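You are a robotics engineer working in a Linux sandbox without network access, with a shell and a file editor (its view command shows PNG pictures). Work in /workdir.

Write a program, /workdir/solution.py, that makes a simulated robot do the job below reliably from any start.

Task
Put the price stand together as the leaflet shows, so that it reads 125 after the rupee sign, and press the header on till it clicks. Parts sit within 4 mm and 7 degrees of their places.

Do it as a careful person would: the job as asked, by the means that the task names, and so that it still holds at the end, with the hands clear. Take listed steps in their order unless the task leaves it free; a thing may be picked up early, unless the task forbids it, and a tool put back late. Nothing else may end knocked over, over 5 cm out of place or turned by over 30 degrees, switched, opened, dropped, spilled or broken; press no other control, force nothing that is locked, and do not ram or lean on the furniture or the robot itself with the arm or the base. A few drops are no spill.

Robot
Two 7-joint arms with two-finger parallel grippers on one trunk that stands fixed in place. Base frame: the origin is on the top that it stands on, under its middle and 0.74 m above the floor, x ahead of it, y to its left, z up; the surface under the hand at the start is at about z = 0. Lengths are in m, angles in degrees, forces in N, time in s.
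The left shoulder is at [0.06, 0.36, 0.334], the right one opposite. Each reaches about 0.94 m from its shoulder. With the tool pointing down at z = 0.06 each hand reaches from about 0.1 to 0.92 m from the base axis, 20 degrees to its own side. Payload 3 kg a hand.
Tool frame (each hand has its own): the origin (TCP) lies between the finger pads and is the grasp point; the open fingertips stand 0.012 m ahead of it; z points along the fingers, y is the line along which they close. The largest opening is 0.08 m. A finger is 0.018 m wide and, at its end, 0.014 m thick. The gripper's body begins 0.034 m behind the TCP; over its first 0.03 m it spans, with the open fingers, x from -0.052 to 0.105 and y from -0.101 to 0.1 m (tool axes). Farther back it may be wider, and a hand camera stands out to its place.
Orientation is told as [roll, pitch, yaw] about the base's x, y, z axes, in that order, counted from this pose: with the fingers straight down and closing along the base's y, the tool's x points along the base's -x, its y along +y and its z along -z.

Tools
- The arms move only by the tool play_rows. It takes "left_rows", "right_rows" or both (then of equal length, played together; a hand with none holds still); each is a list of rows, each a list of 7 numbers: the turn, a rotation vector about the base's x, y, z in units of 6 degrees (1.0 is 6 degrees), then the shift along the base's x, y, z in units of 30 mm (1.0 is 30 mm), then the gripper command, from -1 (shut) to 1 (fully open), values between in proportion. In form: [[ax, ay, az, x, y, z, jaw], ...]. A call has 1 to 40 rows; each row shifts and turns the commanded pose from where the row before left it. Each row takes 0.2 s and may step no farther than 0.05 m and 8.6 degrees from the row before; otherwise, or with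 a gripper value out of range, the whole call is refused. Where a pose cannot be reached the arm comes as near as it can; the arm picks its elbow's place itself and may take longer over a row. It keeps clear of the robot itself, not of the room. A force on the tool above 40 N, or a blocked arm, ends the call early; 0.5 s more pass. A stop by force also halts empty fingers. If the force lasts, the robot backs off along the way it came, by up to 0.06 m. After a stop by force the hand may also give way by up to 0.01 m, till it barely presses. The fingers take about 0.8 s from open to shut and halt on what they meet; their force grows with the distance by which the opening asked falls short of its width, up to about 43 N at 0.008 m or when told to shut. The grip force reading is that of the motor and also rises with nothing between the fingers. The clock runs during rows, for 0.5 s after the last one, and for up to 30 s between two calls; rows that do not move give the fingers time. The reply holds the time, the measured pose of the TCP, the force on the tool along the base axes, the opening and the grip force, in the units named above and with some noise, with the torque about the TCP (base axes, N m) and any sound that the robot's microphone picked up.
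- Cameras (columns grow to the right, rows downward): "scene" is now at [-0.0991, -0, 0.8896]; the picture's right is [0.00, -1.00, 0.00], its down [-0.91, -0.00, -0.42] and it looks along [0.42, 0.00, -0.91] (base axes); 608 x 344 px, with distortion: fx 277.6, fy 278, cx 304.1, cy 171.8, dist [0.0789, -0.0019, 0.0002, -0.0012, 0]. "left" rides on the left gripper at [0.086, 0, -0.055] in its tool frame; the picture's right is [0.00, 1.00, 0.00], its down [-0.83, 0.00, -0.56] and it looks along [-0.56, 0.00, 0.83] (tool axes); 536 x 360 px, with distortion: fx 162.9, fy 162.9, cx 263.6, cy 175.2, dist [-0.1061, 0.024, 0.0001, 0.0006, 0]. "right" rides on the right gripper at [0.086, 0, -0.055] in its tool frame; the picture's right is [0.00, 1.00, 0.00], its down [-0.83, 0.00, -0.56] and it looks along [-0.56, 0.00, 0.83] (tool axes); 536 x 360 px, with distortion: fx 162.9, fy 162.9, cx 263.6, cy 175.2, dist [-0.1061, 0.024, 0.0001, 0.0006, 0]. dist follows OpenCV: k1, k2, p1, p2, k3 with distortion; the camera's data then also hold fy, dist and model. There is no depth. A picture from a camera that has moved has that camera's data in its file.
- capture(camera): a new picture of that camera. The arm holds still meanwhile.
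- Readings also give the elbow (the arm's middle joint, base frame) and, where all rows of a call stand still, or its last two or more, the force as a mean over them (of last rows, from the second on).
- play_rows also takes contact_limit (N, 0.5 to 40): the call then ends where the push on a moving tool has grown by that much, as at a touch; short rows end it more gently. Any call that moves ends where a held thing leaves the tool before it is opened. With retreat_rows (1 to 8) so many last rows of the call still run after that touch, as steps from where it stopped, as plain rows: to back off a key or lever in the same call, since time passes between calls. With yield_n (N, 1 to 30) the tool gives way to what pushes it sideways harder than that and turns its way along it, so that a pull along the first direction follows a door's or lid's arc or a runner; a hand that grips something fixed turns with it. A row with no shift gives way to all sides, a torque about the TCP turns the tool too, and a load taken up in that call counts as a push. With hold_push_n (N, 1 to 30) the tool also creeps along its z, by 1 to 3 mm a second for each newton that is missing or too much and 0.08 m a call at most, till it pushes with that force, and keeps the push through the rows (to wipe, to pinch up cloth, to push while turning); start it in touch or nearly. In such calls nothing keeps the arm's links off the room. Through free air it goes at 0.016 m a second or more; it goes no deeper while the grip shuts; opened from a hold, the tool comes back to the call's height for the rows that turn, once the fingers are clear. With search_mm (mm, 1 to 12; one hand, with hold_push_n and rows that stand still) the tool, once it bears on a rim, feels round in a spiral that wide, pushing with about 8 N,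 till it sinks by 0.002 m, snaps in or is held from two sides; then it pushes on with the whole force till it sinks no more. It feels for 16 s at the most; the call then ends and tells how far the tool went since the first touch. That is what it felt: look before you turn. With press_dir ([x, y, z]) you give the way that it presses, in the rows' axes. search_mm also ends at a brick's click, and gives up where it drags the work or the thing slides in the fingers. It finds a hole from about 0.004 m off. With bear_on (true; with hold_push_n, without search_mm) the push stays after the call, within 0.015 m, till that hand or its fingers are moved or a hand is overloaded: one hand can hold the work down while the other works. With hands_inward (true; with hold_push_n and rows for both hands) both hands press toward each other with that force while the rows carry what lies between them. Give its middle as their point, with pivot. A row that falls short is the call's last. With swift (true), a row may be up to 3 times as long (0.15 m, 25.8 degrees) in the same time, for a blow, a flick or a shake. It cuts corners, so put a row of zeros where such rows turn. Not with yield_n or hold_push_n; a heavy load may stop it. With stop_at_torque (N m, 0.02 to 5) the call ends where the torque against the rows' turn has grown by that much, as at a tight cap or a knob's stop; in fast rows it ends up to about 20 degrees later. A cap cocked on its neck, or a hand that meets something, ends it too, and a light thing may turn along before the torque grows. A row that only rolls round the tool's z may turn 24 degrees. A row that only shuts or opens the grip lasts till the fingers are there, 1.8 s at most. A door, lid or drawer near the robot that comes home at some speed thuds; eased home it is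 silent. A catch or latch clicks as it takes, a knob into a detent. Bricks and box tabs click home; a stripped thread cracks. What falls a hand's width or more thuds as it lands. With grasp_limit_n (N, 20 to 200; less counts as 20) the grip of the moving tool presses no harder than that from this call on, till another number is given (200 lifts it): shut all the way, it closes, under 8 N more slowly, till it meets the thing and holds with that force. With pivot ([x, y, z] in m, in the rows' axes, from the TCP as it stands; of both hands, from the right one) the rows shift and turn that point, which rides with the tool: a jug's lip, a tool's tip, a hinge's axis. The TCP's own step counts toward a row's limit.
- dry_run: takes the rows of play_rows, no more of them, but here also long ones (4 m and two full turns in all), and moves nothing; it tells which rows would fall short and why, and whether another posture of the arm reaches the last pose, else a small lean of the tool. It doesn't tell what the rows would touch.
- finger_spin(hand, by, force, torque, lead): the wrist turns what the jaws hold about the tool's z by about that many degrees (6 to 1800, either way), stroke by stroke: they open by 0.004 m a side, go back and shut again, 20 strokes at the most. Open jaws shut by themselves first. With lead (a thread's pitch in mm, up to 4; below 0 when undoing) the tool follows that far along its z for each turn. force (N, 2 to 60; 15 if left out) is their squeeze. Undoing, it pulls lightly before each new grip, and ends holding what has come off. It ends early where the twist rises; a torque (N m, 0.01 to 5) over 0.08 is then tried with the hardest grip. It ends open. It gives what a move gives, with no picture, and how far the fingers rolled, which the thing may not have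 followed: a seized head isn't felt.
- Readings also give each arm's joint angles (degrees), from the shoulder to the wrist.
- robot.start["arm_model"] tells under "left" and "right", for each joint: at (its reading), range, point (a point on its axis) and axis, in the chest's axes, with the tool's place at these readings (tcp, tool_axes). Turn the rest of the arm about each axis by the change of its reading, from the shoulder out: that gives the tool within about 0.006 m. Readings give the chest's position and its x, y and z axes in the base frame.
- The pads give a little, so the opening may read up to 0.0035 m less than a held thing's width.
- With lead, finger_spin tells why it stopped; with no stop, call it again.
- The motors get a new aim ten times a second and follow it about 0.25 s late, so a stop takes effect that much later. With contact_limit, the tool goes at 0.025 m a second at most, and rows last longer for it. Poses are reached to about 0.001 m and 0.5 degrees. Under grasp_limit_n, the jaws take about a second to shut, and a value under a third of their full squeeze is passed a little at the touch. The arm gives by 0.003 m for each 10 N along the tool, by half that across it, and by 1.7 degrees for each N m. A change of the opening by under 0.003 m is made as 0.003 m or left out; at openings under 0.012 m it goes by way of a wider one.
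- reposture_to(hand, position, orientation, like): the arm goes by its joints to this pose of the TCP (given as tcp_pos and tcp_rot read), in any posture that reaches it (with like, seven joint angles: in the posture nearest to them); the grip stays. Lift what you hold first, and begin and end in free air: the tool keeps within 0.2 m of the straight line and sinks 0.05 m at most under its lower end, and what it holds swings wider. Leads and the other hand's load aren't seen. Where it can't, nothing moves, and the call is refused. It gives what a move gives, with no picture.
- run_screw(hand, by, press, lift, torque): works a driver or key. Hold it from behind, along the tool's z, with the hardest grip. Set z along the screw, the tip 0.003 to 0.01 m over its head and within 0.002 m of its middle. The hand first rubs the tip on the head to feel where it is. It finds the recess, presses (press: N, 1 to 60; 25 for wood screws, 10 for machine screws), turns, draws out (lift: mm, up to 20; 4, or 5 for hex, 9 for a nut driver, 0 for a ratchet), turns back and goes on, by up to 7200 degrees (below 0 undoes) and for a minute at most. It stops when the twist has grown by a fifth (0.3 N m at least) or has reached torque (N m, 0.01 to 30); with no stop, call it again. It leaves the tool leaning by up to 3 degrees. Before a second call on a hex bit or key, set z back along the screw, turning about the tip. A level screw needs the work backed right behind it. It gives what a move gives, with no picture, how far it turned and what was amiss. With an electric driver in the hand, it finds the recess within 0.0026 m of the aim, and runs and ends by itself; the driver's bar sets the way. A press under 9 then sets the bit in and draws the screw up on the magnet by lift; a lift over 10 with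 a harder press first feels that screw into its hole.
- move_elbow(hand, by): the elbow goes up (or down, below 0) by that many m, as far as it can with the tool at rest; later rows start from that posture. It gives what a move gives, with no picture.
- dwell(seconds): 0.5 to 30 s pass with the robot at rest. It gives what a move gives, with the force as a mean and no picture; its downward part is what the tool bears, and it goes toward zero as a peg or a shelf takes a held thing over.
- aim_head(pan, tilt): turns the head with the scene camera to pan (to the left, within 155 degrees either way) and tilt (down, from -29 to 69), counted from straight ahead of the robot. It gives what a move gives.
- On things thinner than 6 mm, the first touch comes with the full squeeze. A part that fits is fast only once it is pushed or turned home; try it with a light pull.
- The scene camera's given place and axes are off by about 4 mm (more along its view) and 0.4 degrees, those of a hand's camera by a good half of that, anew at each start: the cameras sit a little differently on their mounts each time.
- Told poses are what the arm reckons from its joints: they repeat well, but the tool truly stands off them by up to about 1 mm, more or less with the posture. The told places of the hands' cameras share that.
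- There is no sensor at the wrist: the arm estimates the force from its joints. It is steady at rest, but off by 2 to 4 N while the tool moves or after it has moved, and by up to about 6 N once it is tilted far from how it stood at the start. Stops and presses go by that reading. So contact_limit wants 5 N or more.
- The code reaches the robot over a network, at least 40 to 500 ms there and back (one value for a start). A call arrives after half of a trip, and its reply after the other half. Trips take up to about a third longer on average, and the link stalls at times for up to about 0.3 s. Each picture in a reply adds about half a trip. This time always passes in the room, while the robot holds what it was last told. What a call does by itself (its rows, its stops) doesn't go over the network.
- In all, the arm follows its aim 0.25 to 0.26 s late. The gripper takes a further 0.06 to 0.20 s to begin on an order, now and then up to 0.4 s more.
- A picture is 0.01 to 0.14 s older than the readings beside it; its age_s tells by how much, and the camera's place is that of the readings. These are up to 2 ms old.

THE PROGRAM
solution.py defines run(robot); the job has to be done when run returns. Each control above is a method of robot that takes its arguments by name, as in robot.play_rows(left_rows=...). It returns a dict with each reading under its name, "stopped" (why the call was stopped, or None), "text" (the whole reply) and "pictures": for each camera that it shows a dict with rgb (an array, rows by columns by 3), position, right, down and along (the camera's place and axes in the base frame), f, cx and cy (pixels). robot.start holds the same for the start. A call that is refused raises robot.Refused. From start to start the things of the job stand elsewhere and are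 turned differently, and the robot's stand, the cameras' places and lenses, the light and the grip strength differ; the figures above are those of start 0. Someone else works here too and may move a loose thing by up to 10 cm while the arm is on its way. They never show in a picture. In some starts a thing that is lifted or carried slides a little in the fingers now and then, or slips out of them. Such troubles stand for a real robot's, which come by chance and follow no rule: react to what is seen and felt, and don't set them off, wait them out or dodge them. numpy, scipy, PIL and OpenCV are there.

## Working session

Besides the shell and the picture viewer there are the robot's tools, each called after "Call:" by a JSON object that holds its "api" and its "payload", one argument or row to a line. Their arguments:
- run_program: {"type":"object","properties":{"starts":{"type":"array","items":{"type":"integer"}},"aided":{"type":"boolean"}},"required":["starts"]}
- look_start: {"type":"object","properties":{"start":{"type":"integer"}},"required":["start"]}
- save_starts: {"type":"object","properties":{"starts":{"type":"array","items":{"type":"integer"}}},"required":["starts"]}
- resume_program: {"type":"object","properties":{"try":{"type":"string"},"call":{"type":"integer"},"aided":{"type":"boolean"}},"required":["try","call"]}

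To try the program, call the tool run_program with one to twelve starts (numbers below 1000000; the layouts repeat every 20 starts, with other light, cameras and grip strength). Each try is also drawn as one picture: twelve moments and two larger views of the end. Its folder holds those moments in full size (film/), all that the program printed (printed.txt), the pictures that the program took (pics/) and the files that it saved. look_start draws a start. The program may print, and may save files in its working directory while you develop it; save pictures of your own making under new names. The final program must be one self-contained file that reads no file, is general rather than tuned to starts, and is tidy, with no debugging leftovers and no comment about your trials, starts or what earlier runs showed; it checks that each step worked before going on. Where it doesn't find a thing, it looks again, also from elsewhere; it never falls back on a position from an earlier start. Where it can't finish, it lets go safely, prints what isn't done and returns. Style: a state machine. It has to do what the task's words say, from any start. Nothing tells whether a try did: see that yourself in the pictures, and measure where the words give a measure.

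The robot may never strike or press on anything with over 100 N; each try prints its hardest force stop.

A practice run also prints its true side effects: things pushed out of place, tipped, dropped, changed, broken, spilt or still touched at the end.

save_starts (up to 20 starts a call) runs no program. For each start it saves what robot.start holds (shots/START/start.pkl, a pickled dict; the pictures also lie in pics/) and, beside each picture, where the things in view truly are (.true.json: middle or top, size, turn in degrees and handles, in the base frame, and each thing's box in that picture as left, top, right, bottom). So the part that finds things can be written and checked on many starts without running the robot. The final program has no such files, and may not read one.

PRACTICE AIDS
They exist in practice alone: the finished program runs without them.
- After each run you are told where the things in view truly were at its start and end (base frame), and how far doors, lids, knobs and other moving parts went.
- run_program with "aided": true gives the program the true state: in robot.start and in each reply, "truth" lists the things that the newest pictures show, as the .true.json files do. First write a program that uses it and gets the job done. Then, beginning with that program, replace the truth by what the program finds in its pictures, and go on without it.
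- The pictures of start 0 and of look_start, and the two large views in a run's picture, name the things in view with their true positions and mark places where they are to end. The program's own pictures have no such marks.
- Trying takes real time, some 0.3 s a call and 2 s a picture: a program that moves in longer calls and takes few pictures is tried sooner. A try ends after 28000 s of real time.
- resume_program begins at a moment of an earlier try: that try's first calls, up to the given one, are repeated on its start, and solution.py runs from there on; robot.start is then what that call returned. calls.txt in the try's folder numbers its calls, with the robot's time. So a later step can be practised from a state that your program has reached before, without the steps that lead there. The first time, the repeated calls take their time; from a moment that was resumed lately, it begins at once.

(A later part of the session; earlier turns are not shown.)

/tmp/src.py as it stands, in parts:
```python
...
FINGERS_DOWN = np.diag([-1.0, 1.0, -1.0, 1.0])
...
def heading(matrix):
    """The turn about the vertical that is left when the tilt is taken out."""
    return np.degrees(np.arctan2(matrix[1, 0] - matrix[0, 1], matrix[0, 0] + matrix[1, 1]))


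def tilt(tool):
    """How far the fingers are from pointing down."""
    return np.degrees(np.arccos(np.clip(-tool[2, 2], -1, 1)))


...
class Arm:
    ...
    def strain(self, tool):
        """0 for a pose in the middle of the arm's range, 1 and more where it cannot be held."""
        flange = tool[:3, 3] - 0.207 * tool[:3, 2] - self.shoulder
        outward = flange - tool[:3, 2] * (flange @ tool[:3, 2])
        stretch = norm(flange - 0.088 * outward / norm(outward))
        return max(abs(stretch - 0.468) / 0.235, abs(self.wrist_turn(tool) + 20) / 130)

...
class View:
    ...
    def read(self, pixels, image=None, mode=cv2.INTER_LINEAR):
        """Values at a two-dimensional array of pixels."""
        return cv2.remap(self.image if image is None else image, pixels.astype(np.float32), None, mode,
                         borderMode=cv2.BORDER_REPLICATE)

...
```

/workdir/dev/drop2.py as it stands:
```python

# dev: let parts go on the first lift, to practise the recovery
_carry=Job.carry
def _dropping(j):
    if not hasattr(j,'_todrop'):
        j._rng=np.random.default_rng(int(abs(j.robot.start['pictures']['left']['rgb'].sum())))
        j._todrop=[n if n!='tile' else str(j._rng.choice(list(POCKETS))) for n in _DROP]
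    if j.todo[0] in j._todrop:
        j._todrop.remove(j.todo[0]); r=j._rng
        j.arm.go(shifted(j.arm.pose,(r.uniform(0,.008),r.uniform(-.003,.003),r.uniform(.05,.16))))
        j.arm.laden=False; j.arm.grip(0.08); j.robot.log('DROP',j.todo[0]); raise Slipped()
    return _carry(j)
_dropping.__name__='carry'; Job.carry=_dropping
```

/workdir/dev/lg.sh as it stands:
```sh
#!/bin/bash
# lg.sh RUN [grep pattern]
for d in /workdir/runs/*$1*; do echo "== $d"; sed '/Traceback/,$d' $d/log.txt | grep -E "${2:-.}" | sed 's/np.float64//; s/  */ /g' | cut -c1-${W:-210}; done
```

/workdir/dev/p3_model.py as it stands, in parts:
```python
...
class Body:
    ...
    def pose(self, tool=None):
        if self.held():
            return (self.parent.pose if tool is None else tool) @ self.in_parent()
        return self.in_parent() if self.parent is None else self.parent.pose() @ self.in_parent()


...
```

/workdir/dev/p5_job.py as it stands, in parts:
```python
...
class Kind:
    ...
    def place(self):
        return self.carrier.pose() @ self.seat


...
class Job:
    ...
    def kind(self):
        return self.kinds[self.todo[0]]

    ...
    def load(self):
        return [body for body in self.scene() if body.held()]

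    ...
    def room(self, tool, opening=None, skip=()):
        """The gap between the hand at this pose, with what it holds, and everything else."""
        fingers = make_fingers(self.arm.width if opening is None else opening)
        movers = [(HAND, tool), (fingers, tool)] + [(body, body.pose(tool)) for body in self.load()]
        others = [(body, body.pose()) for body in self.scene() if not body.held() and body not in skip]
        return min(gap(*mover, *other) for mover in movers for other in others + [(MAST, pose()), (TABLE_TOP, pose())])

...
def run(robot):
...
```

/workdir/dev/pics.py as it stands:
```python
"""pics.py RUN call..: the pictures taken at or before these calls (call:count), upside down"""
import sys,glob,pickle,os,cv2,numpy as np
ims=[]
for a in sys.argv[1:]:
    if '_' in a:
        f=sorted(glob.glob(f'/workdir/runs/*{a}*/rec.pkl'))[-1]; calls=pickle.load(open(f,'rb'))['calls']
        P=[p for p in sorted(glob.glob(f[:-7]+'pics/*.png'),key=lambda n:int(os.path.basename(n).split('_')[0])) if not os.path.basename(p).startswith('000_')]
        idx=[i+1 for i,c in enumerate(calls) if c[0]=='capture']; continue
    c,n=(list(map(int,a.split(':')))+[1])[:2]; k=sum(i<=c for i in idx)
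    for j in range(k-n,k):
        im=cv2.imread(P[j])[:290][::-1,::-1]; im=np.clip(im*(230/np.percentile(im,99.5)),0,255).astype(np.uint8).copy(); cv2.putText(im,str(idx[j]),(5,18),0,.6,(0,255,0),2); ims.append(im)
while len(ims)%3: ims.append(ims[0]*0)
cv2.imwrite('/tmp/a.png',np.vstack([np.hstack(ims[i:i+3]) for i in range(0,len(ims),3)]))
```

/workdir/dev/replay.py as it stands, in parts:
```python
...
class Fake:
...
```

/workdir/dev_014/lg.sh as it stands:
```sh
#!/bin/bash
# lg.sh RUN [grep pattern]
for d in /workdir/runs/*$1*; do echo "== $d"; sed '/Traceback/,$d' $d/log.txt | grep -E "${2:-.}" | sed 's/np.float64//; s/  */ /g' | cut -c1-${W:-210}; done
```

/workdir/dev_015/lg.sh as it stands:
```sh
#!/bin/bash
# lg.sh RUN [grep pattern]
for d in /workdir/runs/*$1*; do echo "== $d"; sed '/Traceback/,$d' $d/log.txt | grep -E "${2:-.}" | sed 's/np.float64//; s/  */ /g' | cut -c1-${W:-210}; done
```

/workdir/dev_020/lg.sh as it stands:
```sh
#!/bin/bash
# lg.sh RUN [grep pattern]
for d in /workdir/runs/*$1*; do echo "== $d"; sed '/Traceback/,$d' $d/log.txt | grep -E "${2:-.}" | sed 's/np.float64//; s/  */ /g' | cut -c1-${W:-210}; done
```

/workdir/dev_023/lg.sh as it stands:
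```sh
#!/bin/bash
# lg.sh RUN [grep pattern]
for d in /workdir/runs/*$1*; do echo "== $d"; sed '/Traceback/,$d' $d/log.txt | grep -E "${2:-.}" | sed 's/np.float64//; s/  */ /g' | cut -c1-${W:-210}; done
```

View /tmp/a.png

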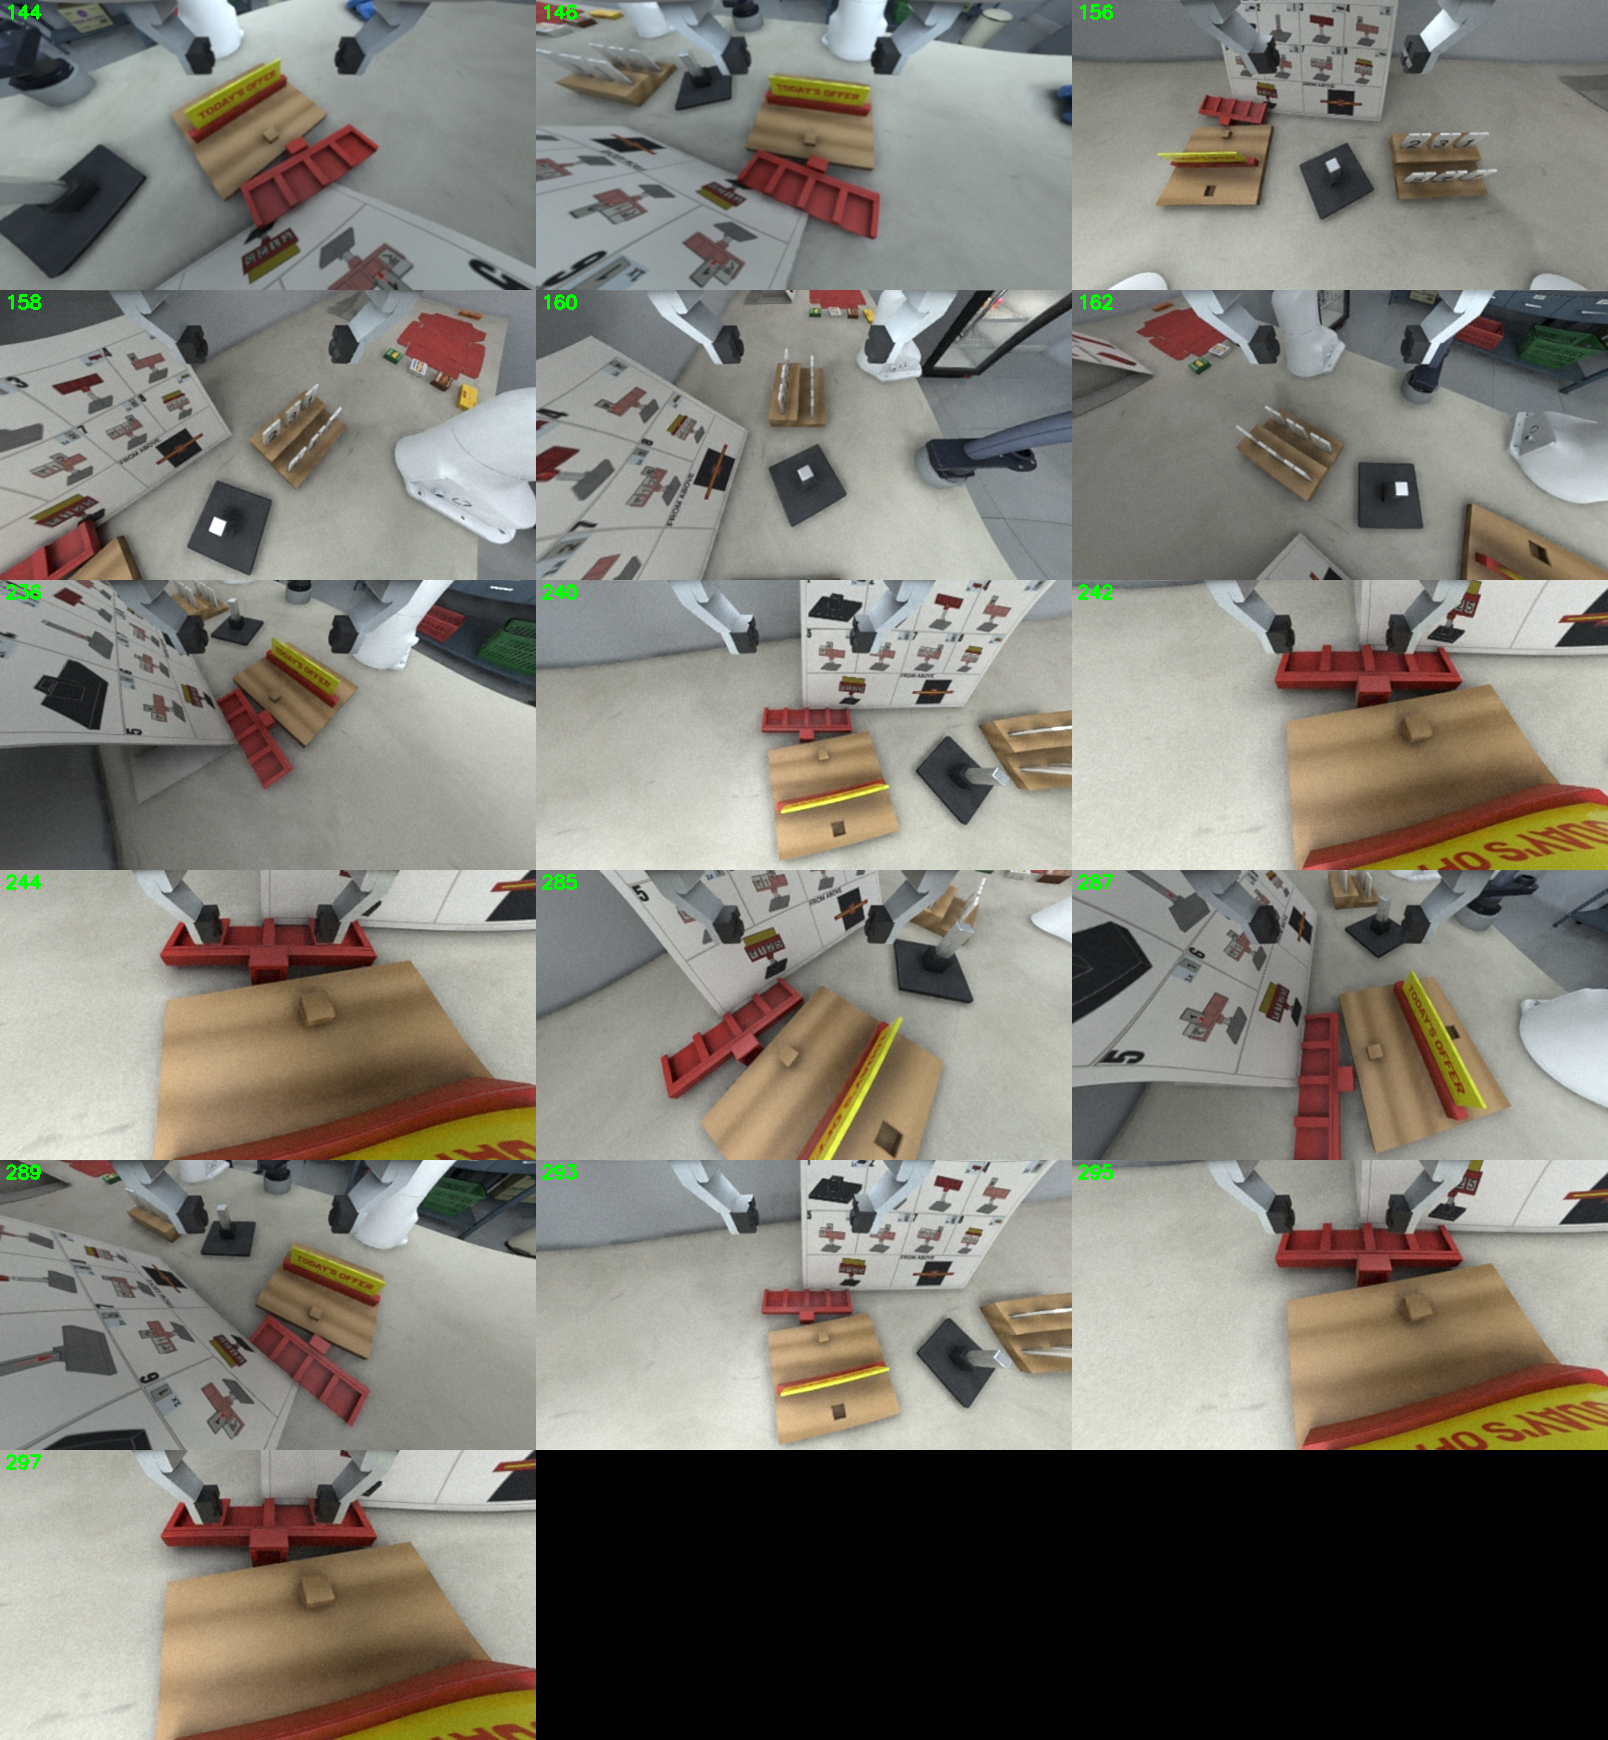

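```bash
cd /workdir && python dev/pics.py 026_start164 260:2 317:4
```

```text
(no output)
```

View /tmp/a.png

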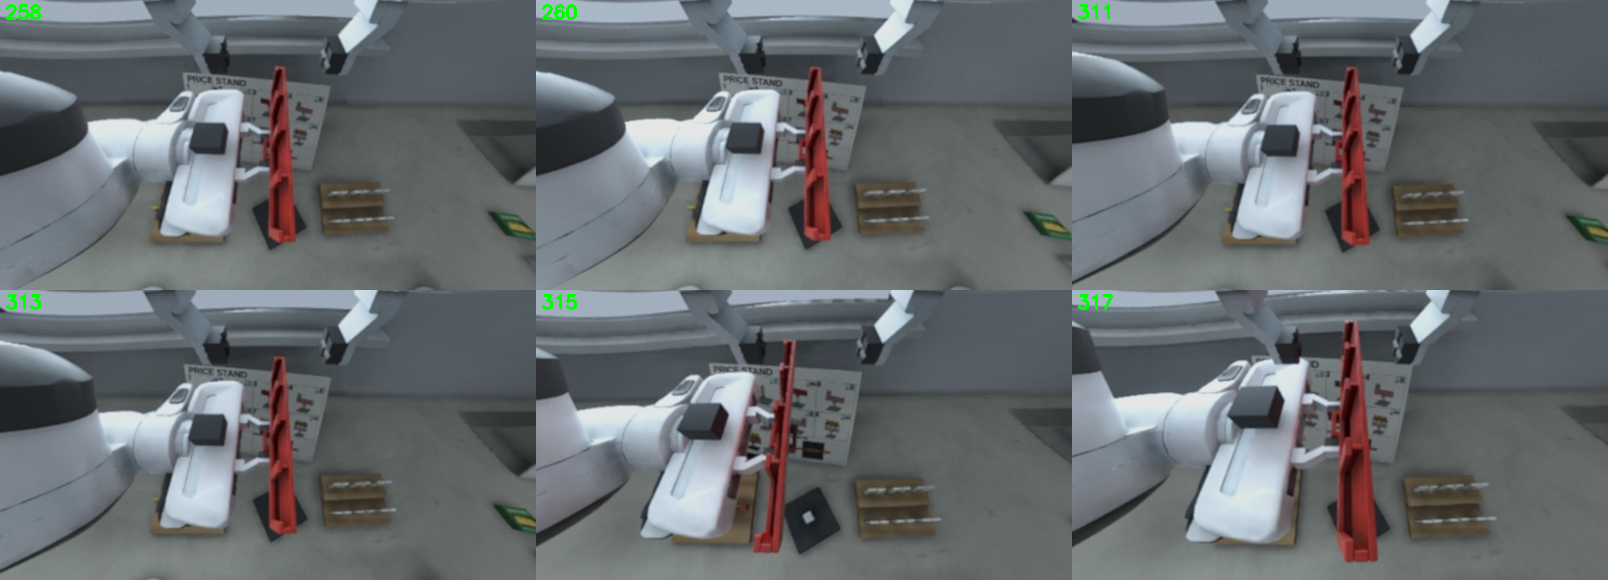

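```bash
cd /workdir && cat dev/stray2.py; cat dev/kin.py | head -60; python - <<'E'
import pickle,numpy as np
d=pickle.load(open('/workdir/runs/026_start177/rec.pkl','rb'))
for i in (654,655):
    c=d['calls'][i]; print(c[0],len(c[1]['right_rows'])); print(np.round(c[1]['right_rows'],2)[[0,3,6,8,10,12,14,16,17,18,19,-1]]); print(c[2]['text'])
print(d['start']['arm_model']['right']['range'])
E
```

```text
"""offline: find each dropped part, then list the grips"""
import sys,os; flt=sys.argv[1:]; __name__='m'
exec(open('/workdir/dev/stray.py').read())
class R: pass
r=R(); r.start=pickle.load(open('/workdir/shots/0/start.pkl','rb'))
cache=pickle.load(open('/tmp/found.pkl','rb')) if os.path.exists('/tmp/found.pkl') else {}
def show(p): return p and 'c%.1f %s'%(p.cost,(p.grip[:3,3]*1e3).round())
for tag,d,views,scene,earlier in cases(flt):
    j=Job(r); views[0].arm.shoulder=j.arm.shoulder; name=d['name']
    for tile,n in zip(j.tiles,['5','rupee','7','2','3','1']): tile.name=n; j.parts[n]=tile
    for b in j.bodies:
        P=d['scene'].get(b.name)
        if b in j.roots: b.put(None,P,ON_TABLE)
        else: b.put(None if P is None else j.board,None if P is None else inv(d['scene']['parts holder'])@P,IN_HOLDER)
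    j.todo=[name]; part=j.part; near=pose(d['at'],heading(d['home']))@pose((0,0,-0.066)); t=time.time()
    if tag not in cache:
        for scatter,_ in SEARCHES[:2]:
            q,P=find_fallen(views,part,j.scene()+earlier,near,scatter); print('q%.2f'%q,end=' ')
            if q>part.least_support+0.15: break
            P=None
        cache[tag]=P; pickle.dump(cache,open('/tmp/found.pkl','wb'))
    P=cache[tag]
    if P is None: print(tag,'not found'); continue
    part.put(None,P,ASTRAY); c=carry(P,[0,0,part.height/2]); tr=d['truth'][NAMES[name]]
    print('%-11s'%tag,(c*1e3).round(),(c-tr['centre'])*1e3,'t%d/%d up%d'%(np.degrees(np.arccos(P[2,2])),tr['tilt'],-P[2,0]>0),end=' ')
    earlier.append(make(name)); earlier[-1].put(None,P,ASTRAY)
    for n in ORDER[:ORDER.index(name)]: j.parts[n].put(j.kinds[n].carrier,j.kinds[n].seat,IN_SOCKET)
    for arm,other in((j.arm,j.idle),(j.idle,j.arm)):
        part.put(None,P,ASTRAY); j.other_hand=[]
        a=next(j.plans(arm,part,j.kind),None); b=next(j.plans(arm,part,LYING[name]),None); c=None
        if b:
            T=arm.offering(b.grip)[1]; part.put(None,T@inv(b.grip),ASTRAY); j.other_hand=[make_hand(),make_fingers(LYING[name].thickness)]
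            for s in j.other_hand: s.put(None,T,ASTRAY)
            c=next(j.plans(other,part,j.kind),None)
        print('|',arm.side[0].upper(),'top',show(a),'side',show(b),'take',show(c),end=' ')
    print('%.0fs'%(time.time()-t),flush=True)
import numpy as np
from scipy.spatial.transform import Rotation as Rot
def rodr(a,t):
    K=np.array([[0,-a[2],a[1]],[a[2],0,-a[0]],[-a[1],a[0],0]])
    return np.eye(3)+np.sin(t)*K+(1-np.cos(t))*K@K
class Arm:
    def __init__(s,start,h):
        m=start['arm_model'][h]
        C=np.array(start['chest axes']).T; c=np.array(start['chest position'])
        s.at=np.array(m['at']); s.rng=np.array(m['range'])
        s.P=np.array(m['point'])@C.T+c; s.A=np.array(m['axis'])@C.T; s.A/=np.linalg.norm(s.A,axis=1)[:,None]
        s.tcp=C@np.array(m['tcp'])+c; s.T=Rot.from_matrix(C@np.array(m['tool_axes']).T).as_matrix()
    def fk(s,q):
        R=np.eye(3);t=np.zeros(3);P=[];A=[]
        for i in range(7):
            p=R@s.P[i]+t; a=R@s.A[i]; P.append(p);A.append(a)
            Q=rodr(a,np.radians(q[i]-s.at[i])); R=Q@R; t=Q@(t-p)+p
        return R@s.tcp+t,R@s.T,np.array(P),np.array(A)
    def ik(s,p,R,q,it=80,margin=2):
        q=np.array(q,float)
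        for k in range(it):
            x,X,P,A=s.fk(q)
            e=np.r_[p-x,0.3*Rot.from_matrix(R@X.T).as_rotvec()]
            if np.linalg.norm(e)<2e-4: return q,True
            J=np.vstack([np.cross(A,x-P).T,0.3*A.T])
            for _ in range(2):
                d=J.T@np.linalg.solve(J@J.T+1e-4*np.eye(6),e)
                bad=((q<=s.rng[:,0]+margin+1e-6)&(d<0))|((q>=s.rng[:,1]-margin-1e-6)&(d>0))
                if not bad.any(): break
                J[:,bad]=0
            d=np.degrees(d); d*=min(1,15/max(1e-9,np.abs(d).max()))
            q=np.clip(q+d,s.rng[:,0]+margin,s.rng[:,1]-margin)
        return q,False
dry_run 18Traceback (most recent call last):
  File "<stdin>", line 4, in <module>
IndexError: index 18 is out of bounds for axis 0 with size 18
```

```bash
cd /workdir && python - <<'E'
import pickle,numpy as np
np.set_printoptions(suppress=True,linewidth=200)
d=pickle.load(open('/workdir/runs/026_start177/rec.pkl','rb'))
for i in (654,655):
    c=d['calls'][i]; print(c[0],len(c[1]['right_rows'])); print(np.round(c[1]['right_rows'],1)[-9:]); print(c[2]['text'])
print(d['start']['arm_model']['right']['range'])
import glob
for f in sorted(glob.glob('/workdir/runs/02[56]*/rec.pkl')):
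    d=pickle.load(open(f,'rb'))
    for i,c in enumerate(d['calls']):
        if c[0]=='play_rows' and isinstance(c[2],dict):
            for s in('left','right'):
                if s+'_rows' in c[1] and c[2][s+'_tcp_pos'][2]>0.35 and abs(abs(c[2][s+'_tcp_pos'][1])-0.06)<0.004 and np.abs(c[2][s+'_tcp_rot'][:2]).max()>50: print(f[14:26],i,s,c[2][s+'_tcp_pos'],c[2][s+'_tcp_rot'],c[2][s+'_joint angles'])
E
grep -v '^  *\(track\|home\)' runs/026_start160/log.txt | grep -E 'DROP|found|plan|hold|TAKE|LAY' | cut -c1-150; grep -E 'DROP|found|plan|hold |TAKE|LAY' runs/026_start177/log.txt | head -40 | cut -c1-150
```

```text
dry_run 18
[[ 0.   0.   0.   0.   0.   3.6  1. ]
 [-0.1  0.4  1.7  0.5 -4.1  0.5  1. ]
 [-0.1  0.4  1.7  0.5 -4.1  0.5  1. ]
 [-0.1  0.4  1.7  0.5 -4.1  0.5  1. ]
 [-0.1  0.4  1.7  0.5 -4.1  0.5  1. ]
 [-0.1  0.4  1.7  0.5 -4.1  0.5  1. ]
 [ 3.5 -3.5  0.   0.2  3.3 -0.2  1. ]
 [ 3.5 -3.5  0.   0.2  3.3 -0.2  1. ]
 [ 3.5 -3.5  0.   0.2  3.3 -0.2  1. ]]
right hand would fall short: row 18 (row 18: joint 2, 5 at its end (1 is at the shoulder); short by 0.012 m and 4.0 degrees; no clear posture reaches the last pose from here; it does with the tool turned by [11.0, -11.0, 0.0] degrees about the base axes)
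dry_run 18
[[ 0.   0.   0.   0.   0.   3.6  1. ]
 [-0.1  0.4  1.7  0.5 -4.8  0.5  1. ]
 [-0.1  0.4  1.7  0.5 -4.8  0.5  1. ]
 [-0.1  0.4  1.7  0.5 -4.8  0.5  1. ]
 [-0.1  0.4  1.7  0.5 -4.8  0.5  1. ]
 [-0.1  0.4  1.7  0.5 -4.8  0.5  1. ]
 [ 3.5 -3.5  0.   0.2  3.3 -0.2  1. ]
 [ 3.5 -3.5  0.   0.2  3.3 -0.2  1. ]
 [ 3.5 -3.5  0.   0.2  3.3 -0.2  1. ]]
right hand would fall short: row 18 (row 18: joint 4, 6 at its end (1 is at the shoulder); short by 0.073 m and 22.0 degrees; no clear posture reaches the last pose from here; it does with the tool turned by [11.0, -11.0, 0.0] degrees about the base axes)
[[-164.0, 164.0], [-99.0, 99.0], [-164.0, 164.0], [6.0, 174.0], [-164.0, 164.0], [-33.0, 179.0], [-209.0, 119.0]]
025_start160 325 left [0.3812, 0.0608, 0.3608] [-179.7, -74.2, 90.0] [57.4, -15.8, -41.1, 159.6, 107.6, 86.1, -152.2]
026_start160 192 right [0.3795, -0.0592, 0.3603] [-53.0, -89.7, 143.0] [102.5, -88.3, -83.3, 167.2, 7.3, 0.1, -90.7]
026_start160 208 right [0.3796, -0.059, 0.3604] [-62.8, -89.9, 152.9] [102.7, -88.4, -83.4, 167.1, 7.3, 0.2, -90.7]
026_start160 318 left [0.3812, 0.0607, 0.3606] [179.2, -74.1, 90.7] [24.9, -11.9, -8.8, 160.0, 110.9, 93.8, -150.3]
026_start160 366 left [0.3796, 0.0595, 0.3611] [179.7, -73.9, 90.0] [31.4, -12.2, -15.1, 160.0, 110.6, 92.9, -150.6]
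026_start160 387 left [0.3795, 0.0595, 0.361] [179.7, -74.0, 89.9] [31.3, -12.2, -15.0, 159.9, 110.3, 92.8, -150.5]
026_start164 176 left [0.3802, 0.0594, 0.3609] [0.0, -66.2, -90.1] [89.7, -52.8, -54.3, 160.9, 44.6, 15.8, -97.3]
026_start164 203 left [0.3793, 0.0588, 0.3598] [0.0, -66.2, -89.8] [91.2, -54.6, -56.0, 161.7, 40.2, 13.8, -94.0]
026_start164 251 left [0.3787, 0.0593, 0.3602] [19.3, -89.9, -109.3] [102.6, -83.8, -74.0, 164.2, 46.2, 2.9, -119.2]
026_start164 304 left [0.3791, 0.0601, 0.3599] [107.9, -89.9, 162.6] [102.2, -80.8, -71.7, 162.3, 59.7, 5.3, -129.9]
026_start177 225 right [0.3786, -0.0596, 0.3613] [-177.1, -82.3, -92.8] [-77.2, 98.7, 86.7, 167.3, -10.0, 0.1, -85.6]
026_start177 240 right [0.3785, -0.0595, 0.3612] [-178.3, -82.2, -91.5] [-77.1, 98.8, 86.6, 167.3, -10.2, 0.1, -85.3]
026_start177 337 right [0.3803, -0.0597, 0.3611] [38.6, -89.8, 51.2] [63.3, -28.8, -41.0, 158.8, 98.0, 59.2, -142.5]
026_start177 353 right [0.3797, -0.0593, 0.3609] [16.1, -90.0, 73.5] [63.2, -28.8, -40.8, 159.0, 98.7, 59.1, -143.1]
026_start177 474 left [0.3778, 0.0595, 0.3598] [179.7, -74.3, 90.3] [30.1, -12.6, -13.6, 160.4, 110.7, 92.5, -150.6]
026_start177 503 left [0.378, 0.0596, 0.3594] [178.8, -73.9, 91.1] [30.1, -12.1, -13.7, 160.3, 110.7, 93.2, -151.0]
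 14   23.2   trial tile holder 0.67 [256.4 265.7  -0.4]
 14   23.2   trial tile holder 0.60 [351.8 284.8  -1. ]
 14   23.2   trial parts holder 0.21 [293.  211.2   0.5]
 36   65.3   plan r stem c0.6 [ 0.  0. 73.] y90 l0 90>90
 42   72.5   seen take_hold stem 0.56 z 6.0
 50   83.5 DROP stem
 71  109.5   found q0.74 [212.8 269.7  48.7] tilt 0 up0 truth ([0.213, 0.269, 0.049], 0)
 72  109.5   plan r stem c0.6 [ 0.  0. 73.] y90 l0 90>90
 74  117.4   trial parts holder 0.80 [280.7 277.5   0.7]
 78  121.0   seen take_hold stem 0.59 z 6.0
107  156.8   plan r stem c0.6 [ 0.  0. 73.] y90 l0 90>90
113  163.4   seen take_hold stem 0.63 z 6.0
134  194.4    !! play_rows {'hold_push_n': 10, 'search_mm': 3, 'press_dir': [0, 0, -1]} STOP the right tool went since the first touch: [0.0003, -0.00
143  204.9   plan r frame c0.2 [ 0.  0. 68.] y90 l0 0>0
149  211.4   seen take_hold frame 0.93 z 18.0
157  222.9 DROP frame
178  246.0   trial parts holder 0.76 [280.1 277.6   0. ]
178  246.0   trial parts holder 0.77 [280.1 277.6   0. ]
178  246.0   found q0.94 [393.5 261.7  29.6] tilt 98 up1 truth ([0.394, 0.261, 0.03], 99)
179  246.0   plan r frame c0.9 [-6.  0.  8.] y0 l90 0>0
179  246.0 TAKE_UP ['frame'] r  
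185  274.5   seen take_hold frame 0.88 z 35.7
189  283.1   hold True [-0.9 -1.  -4.8  0.3  0.1  0.2] w30.1
196  304.2 TAKE_OVER ['frame'] l  
197  304.2   plan l frame c1.7 [  0. -48.  68.] y-90 l0 0>0
203  310.7   seen take_hold frame 0.95 z 353.2
208  318.2   hold True [ 0.2 -0.2  1.5 -0.1 -0.   0.2] w14.0
237  366.5   plan l rupee c0.3 [ 0.  0. 66.] y-90 l0 0>0
243  372.3   seen take_hold rupee 0.92 z 8.0
270  411.1   plan l 1 c0.3 [ 0.  0. 66.] y-90 l0 0>0
276  418.2   seen take_hold 1 0.91 z 30.0
283  428.2 DROP 1
304  451.8   found q0.89 [ 252.7 -271.6   36.9] tilt 125 up0 truth ([0.253, -0.273, 0.038], 125)
305  451.8   plan l 1 c2.9 [12. -0. 12.] y180 l74 0>0
305  451.8 TAKE_UP ['1'] l  
311  463.9   seen take_hold 1 0.93 z 57.3
315  472.1   hold True [-0.   0.2 -5.3 -0.   0.1 -0. ] w43.2
322  492.9 TAKE_OVER ['1'] r  
330  499.4   plan r 1 c1.4 [ 0.  0. 66.] y90 l8 0>0
336  506.1   hold False [-0.3  1.  33.9  0.  -0.1 -0.1] w60.0
342  510.8   hold False [-0.1  0.5 36.2 -0.2 -0.3  0.1] w60.0
342  510.8 LAY_BACK ['1'] r  
353  539.4   plan l 1 c2.5 [12. -0. 22.] y180 l74 0>0
353  539.4 TAKE_UP ['1'] l  
359  544.9   seen take_hold 1 0.94 z 57.7
363  552.9   hold True [ 0.4 -0.9 -3.3  0.2  0.5 -0.1] w43.2
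370  573.4 TAKE_OVER ['1'] r  
378  580.0   plan r 1 c1.3 [ 0.  0. 66.] y90 l8 0>0
384  587.0   seen take_hold 1 0.68 z 336.6
387  592.3   hold True [-0.   0.   0.4 -0.2 -0.2  0.2] w4.4
415  637.8   plan r 2 c1.0 [ 0.  0. 66.] y90 l-8 0>0
421  643.9   seen take_hold 2 0.83 z 30.0
448  681.5   plan r 5 c1.7 [ 0.  0. 66.] y90 l-16 0>0
454  687.3   seen take_hold 5 0.76 z 8.0
482  726.0   plan r header c0.1 [ 0.  0. 50.] y90 l0 0>0
488  732.4   seen take_hold header 0.95 z 18.0
495  742.9 DROP header
516  766.6   found q0.95 [267.8 291.1  58.6] tilt 3 up1 truth ([0.268, 0.291, 0.059], 4)
517  766.6   plan r header c0.6 [ 0.  0. 50.] y90 l0 0>0
523  786.1   seen take_hold header 0.96 z 24.3
529  794.1   hold True [ 0.3  0.4  0.  -0.2 -0.2  0.2] w4.0
 36   63.7   plan r stem c0.3 [ 0.  0. 73.] y90 l0 90>90
 42   71.0   seen take_hold stem 0.80 z 6.0
 49   81.2 DROP stem
 70  105.9   found q0.82 [222.3 314.7  22.4] tilt 109 up1 truth ([0.223, 0.314, 0.024], 110)
 84  105.9   plan r stem None
102  136.9   found q0.83 [222.2 314.5  22.7] tilt 109 up1 truth ([0.223, 0.314, 0.024], 110)
116  136.9   plan r stem None
134  167.3   found q0.89 [222.4 314.3  23.8] tilt 109 up1 truth ([0.223, 0.314, 0.024], 110)
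148  167.3   plan r stem None
199  254.2   found q0.82 [222.5 314.4  23.1] tilt 109 up1 truth ([0.223, 0.314, 0.024], 110)
208  254.2   plan r stem c2.7 [-16.   0.  20.] y0 l82 0>0
208  254.2 TAKE_UP ['stem'] r  
214  269.5   seen take_hold stem 0.78 z 34.1
222  309.7   hold True [-4.6 -4.6  1.2 -0.1 -0.2 -0.5] w19.1
229  329.6 TAKE_OVER ['stem'] l  
230  329.6   plan l stem c0.1 [ 0.  0. 73.] y90 l0 0>90
236  338.4   seen take_hold stem 0.88 z 338.7
240  344.4   hold True [ 0.2  0.2  0.2 -0.2  0.1 -0. ] w19.9
280  415.6   plan l frame c0.8 [ 0.  0. 68.] y-90 l0 0>0
286  422.0   seen take_hold frame 0.93 z 18.0
293  432.5 DROP frame
308  453.9   found q0.94 [360.6 264.1  31.9] tilt 94 up0 truth ([0.36, 0.264, 0.033], 94)
324  494.9   plan r frame c0.4 [ 6. -0.  8.] y180 l90 0>0
324  494.9 TAKE_UP ['frame'] r  
330  501.2   seen take_hold frame 0.92 z 35.5
334  508.3   hold True [ 0.2  0.4  2.5  0.  -0.   0.3] w30.0
341  529.1 TAKE_OVER ['frame'] l  
342  529.1   plan l frame c0.7 [ 0.  0. 68.] y-90 l0 0>0
348  537.9   seen take_hold frame 0.93 z 353.4
353  545.2   hold True [ 0.1  0.4  1.9  0.1 -0.3 -0.3] w14.0
387  594.1   plan l rupee c1.0 [ 0.  0. 66.] y-90 l-8 0>0
393  600.0   seen take_hold rupee 0.93 z 8.0
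426  642.9   plan l 1 c0.5 [ 0.  0. 66.] y-90 l-8 0>0
432  649.4   seen take_hold 1 0.87 z 30.0
439  659.5 DROP 1
460  682.1   found q0.86 [ 285.  -228.2   36.7] tilt 124 up0 truth ([0.285, -0.228, 0.038], 125)
461  682.1   plan l 1 c2.6 [14. -0. 22.] y180 l74 0>0
461  682.1 TAKE_UP ['1'] l  
467  693.6   seen take_hold 1 0.93 z 58.1
471  701.6   hold True [ 0.4  0.6 -4.8  0.4  0.   0.1] w43.3
```

```bash
cd /workdir && W=260 dev/lg.sh 026_start177 | awk '$1>=70 && $1<=76 || $1>=200&& $1<=209 || $1>=322 && $1<=343' ; cat > /tmp/t.py <<'E'
import sys; __name__='m'
exec(open('/workdir/dev/replay.py').read())
_DROP='stem frame tile header'.split(); exec(open('/workdir/dev/drop2.py').read())
F=Fake('026_start164',182); os.chdir('/tmp')
to=Job.take_over
def take_over(j):
    part=j.part; print(part.pose().round(3))
    for grip,c in j.kind.grips:
        pick=part.pose()@grip; place=j.kind.place()@grip
        if abs(tilt(pick))<10: print((grip[:3,3]*1e3).round(),round(heading(grip@FINGERS_DOWN)),round(tilt(pick)),'strain %.2f %.2f'%(j.arm.strain(pick),j.arm.strain(place)),'room %.1f'%(j.room(pick,0.034,[part])*1e3),'%.1f'%(j.room(place,0.034,[part]+j.other_hand)*1e3))
    raise Done
Job.take_over=take_over
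try: run(F)
except Done: pass
E
python /tmp/t.py
```

```text
 70 105.9 track True 6 parts s0.93 T[-0.1 0.9 -8.3]/-0.3/t0
 70 105.9 trial stem 0.13 [-67.8 0.6 6. ]
 70 105.9 found q0.82 [222.3 314.7 22.4] tilt 109 up1 truth ([0.223, 0.314, 0.024], 110)
 70 105.9 CHOOSE ['stem'] r 
 71 105.9 dry (row 3: the arm would meet the other arm; short by 0.01 m and 14.0 degrees
 72 105.9 dry (row 3: the arm would meet the other arm; short by 0.01 m and 13.0 degrees
 73 105.9 dry (row 3: the arm would meet the other arm; short by 0.006 m and 6.0 degrees
 74 105.9 dry (row 3: the arm would meet the other arm; short by 0.005 m and 10.0 degrees
 75 105.9 dry (row 3: the arm would meet the other arm; short by 0.007 m and 7.0 degrees
 76 105.9 dry (row 3: the arm would meet the other arm; short by 0.006 m and 10.0 degrees
200 254.2 dry (row 3: the arm would meet the other arm; short by 0.012 m and 9.0 degrees
201 254.2 dry (row 3: the arm would meet the other arm; short by 0.01 m and 6.0 degrees
202 254.2 dry (row 3: the arm would meet the other arm; short by 0.013 m and 10.0 degrees
203 254.2 dry (row 3: the arm would meet the other arm; short by 0.005 m and 3.0 degrees
204 254.2 dry (row 3: the arm would meet the other arm; short by 0.007 m and 7.0 degrees
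205 254.2 dry (row 3: the arm would meet the other arm; short by 0.011 m and 6.0 degrees
206 254.2 dry (row 3: the arm would meet the other arm; short by 0.008 m and 7.0 degrees
207 254.2 dry (row 3: the arm would meet the other arm; short by 0.012 m and 10.0 degrees
208 254.2 plan r stem c2.7 [-16. 0. 20.] y0 l82 0>0
208 254.2 TAKE_UP ['stem'] r 
209 264.1 !! play_rows {} right hand out of reach, approached as far as the arm can: row 6 (row 6: the arm would meet the other arm; short by 0.005 m and 3.0 degrees)
323 494.9 track True 4 foot s0.97 T[-0.4 0.6 -0.1]/0.2/t0 ; frame s0.91 T[ 0.6 0.1 -1.1]/-4.5/t94 ; stem s0.82 [-0. -0.1 -0.4 -0.3 -0. 0.1] T[ 0.5 0.6 -0.6]/0.3/t0
323 494.9 CHOOSE ['frame'] r 
324 494.9 plan r frame c0.4 [ 6. -0. 8.] y180 l90 0>0
324 494.9 TAKE_UP ['frame'] r 
326 497.5 track True 1 frame s0.86 T[ 0.7 0.3 -0.6]/-4.5/t94
330 501.2 track True 3 frame s0.93 T[ 0.2 0.3 -0.4]/-4.5/t94
330 501.2 seen take_hold frame 0.92 z 35.5
331 503.1 grip 0.05 0.0499 F [ 0.6 -0.2 0.7]
334 508.3 grip 0 0.03 F [0.8 0.7 0.3]
334 508.3 hold True [ 0.2 0.4 2.5 0. -0. 0.3] w30.0
341 529.1 TAKE_OVER ['frame'] l 
342 529.1 plan l frame c0.7 [ 0. 0. 68.] y-90 l0 0>0
[[-0.    1.    0.    0.38]
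 [-1.   -0.    0.01  0.04]
 [ 0.01 -0.    1.    0.35]
 [ 0.    0.    0.    1.  ]]
[ 0.  0. 68.] 90 8 strain 0.55 0.35 room -7.8 34.8
[ 0.  0. 68.] 90 0 strain 0.55 0.42 room -7.8 36.1
[ 0.  0. 68.] 90 8 strain 0.55 0.48 room -7.8 34.8
[ 0. 48. 68.] 90 8 strain 0.52 0.26 room 2.4 41.0
[ 0. 48. 68.] 90 0 strain 0.52 0.30 room 3.6 36.1
[ 0. 48. 68.] 90 8 strain 0.52 0.37 room -5.1 34.8
[  0. -48.  68.] 90 8 strain 0.59 0.46 room -5.1 34.8
[  0. -48.  68.] 90 0 strain 0.59 0.51 room 3.6 36.1
[  0. -48.  68.] 90 8 strain 0.59 0.56 room 2.4 41.0
[ 0.  0. 68.] -90 8 strain 0.83 1.08 room -7.8 34.8
[ 0.  0. 68.] -90 0 strain 0.83 1.08 room -7.8 36.1
[ 0.  0. 68.] -90 8 strain 0.83 1.08 room -7.8 34.8
[ 0. 48. 68.] -90 8 strain 0.86 1.12 room -5.1 34.8
[ 0. 48. 68.] -90 0 strain 0.86 1.12 room 3.6 36.1
[ 0. 48. 68.] -90 8 strain 0.86 1.12 room 2.4 41.0
[  0. -48.  68.] -90 8 strain 0.80 1.04 room 2.4 41.0
[  0. -48.  68.] -90 0 strain 0.80 1.04 room 3.6 36.1
[  0. -48.  68.] -90 8 strain 0.80 1.04 room -5.1 34.8
```

```bash
cd /workdir && W=200 dev/lg.sh 026_start160 | awk '$1>=322 && $1<=343 || $1>=370 && $1<=400'; python dev/pics.py 026_start160 342:9
```

```text
322 492.9 TAKE_OVER ['1'] r 
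327 497.9 track True 2 1 s0.89 T[ 0.7 -4. 2.4]/-0.2/t0
327 497.9 sign 1 [0.5 0.98]
329 499.4 dry (row 29: the arm would meet the other arm; short by 0.02 m and 0.0 degrees; no clear postu
330 499.4 plan r 1 c1.4 [ 0. 0. 66.] y90 l8 0>0
332 503.2 trial 1 0.57 [381. 47. 345.9]
332 503.2 trial 1 0.47 [380.8 52.7 346.8]
332 503.2 track True 1 1 s0.64 T[ 0.4 -5.1 2.9]/-0.5/t0
336 506.1 trial 1 0.51 [377.4 49.1 345.3]
336 506.1 trial 1 0.44 [371.2 54.9 343.6]
336 506.1 track False 3 1 s0.38 T[ 0.4 -5.1 2.9]/-0.5/t0
336 506.1 hold False [-0.3 1. 33.9 0. -0.1 -0.1] w60.0
338 507.9 trial 1 0.62 [381.7 47.2 346.1]
338 507.9 trial 1 0.60 [382.2 47.1 345.7]
338 507.9 track True 1 1 s0.62 T[ 0.7 -5.1 2.1]/0.1/t0
342 510.8 trial 1 0.37 [380.3 48.6 344.1]
342 510.8 trial 1 0.36 [372.9 55.1 342.6]
342 510.8 track False 3 1 s0.47 T[ 0.7 -5.1 2.1]/0.1/t0
342 510.8 hold False [-0.1 0.5 36.2 -0.2 -0.3 0.1] w60.0
342 510.8 LAY_BACK ['1'] r 
370 573.4 TAKE_OVER ['1'] r 
375 578.4 track True 2 1 s0.84 T[-0.3 4.8 -6.9]/0.7/t0
375 578.4 sign 1 [0.54 0.98]
377 580.0 dry (row 29: the arm would meet the other arm; short by 0.019 m and 0.0 degrees; no clear post
378 580.0 plan r 1 c1.3 [ 0. 0. 66.] y90 l8 0>0
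380 583.9 trial 1 0.50 [378.5 57.3 330.1]
380 583.9 trial 1 0.69 [379.8 51.5 331.1]
380 583.9 track True 1 1 s0.69 T[ 1.1 0.4 -5.7]/0.6/t0
384 587.0 trial 1 0.69 [376.9 52.2 331.1]
384 587.0 trial 1 0.74 [374.6 53.1 336.6]
384 587.0 track True 3 1 s0.76 T[-1.3 1. -0.3]/-0.9/t0
384 587.0 seen take_hold 1 0.68 z 336.6
385 588.9 grip 0.025 0.025 F [ 1.7 -0.3 -4.7]
386 590.8 home_in True [-0.05 0.23 0.52 -0.14 -0.2 0.16] F [-0.9 0.4 -2.7]
387 592.3 grip 0 0.0044 F [-0.3 -0.8 -2.5]
387 592.3 hold True [-0. 0. 0.4 -0.2 -0.2 0.2] w4.4
388 593.4 grip 0.063 0.0631 F [-1.5 -2.9 4.3]
395 608.3 noted [ 4.4 0.1 -1.6 -0. 3.8 0. ] T[ 1.1 -0.2 0.5]/0.3/t1 s0.91
395 608.3 CARRY ['1'] r h=232.1 F=[-0.3 -0.8 -2.5] w=4.4 
397 612.7 track True 1 foot s0.92 T[ 0.2 0.7 -0.4]/-0.2/t0 ; 1 s0.56 [-0.1 -0.1 0.1 -0.1 0.2 -0.1] T[-0.7 -1. 0.3]/-0.1/t2 ; frame s0.88 [ 0.1 0. 0. -0.6 -0.2 -0. ] T[ 0.2 0.4 -0.2]/-0.3/t2
397 612.7 ALIGN ['1'] r h=127.2 F=[-0.7 1.8 -2.9] w=4.4 
399 614.3 track True 2 foot s0.95 T[ 0.2 0.8 -0.1]/-0.1/t0 ; 1 s0.53 [-0.1 0.5 -0.2 0.1 0.2 -0.1] T[-0. -0.4 0. ]/-0.3/t1 ; frame s0.90 [ 0.1 -0.1 0.1 -1.3 -0.2 -0. ] T[-0.1 0.2 0.4]/-0.2/t2
```

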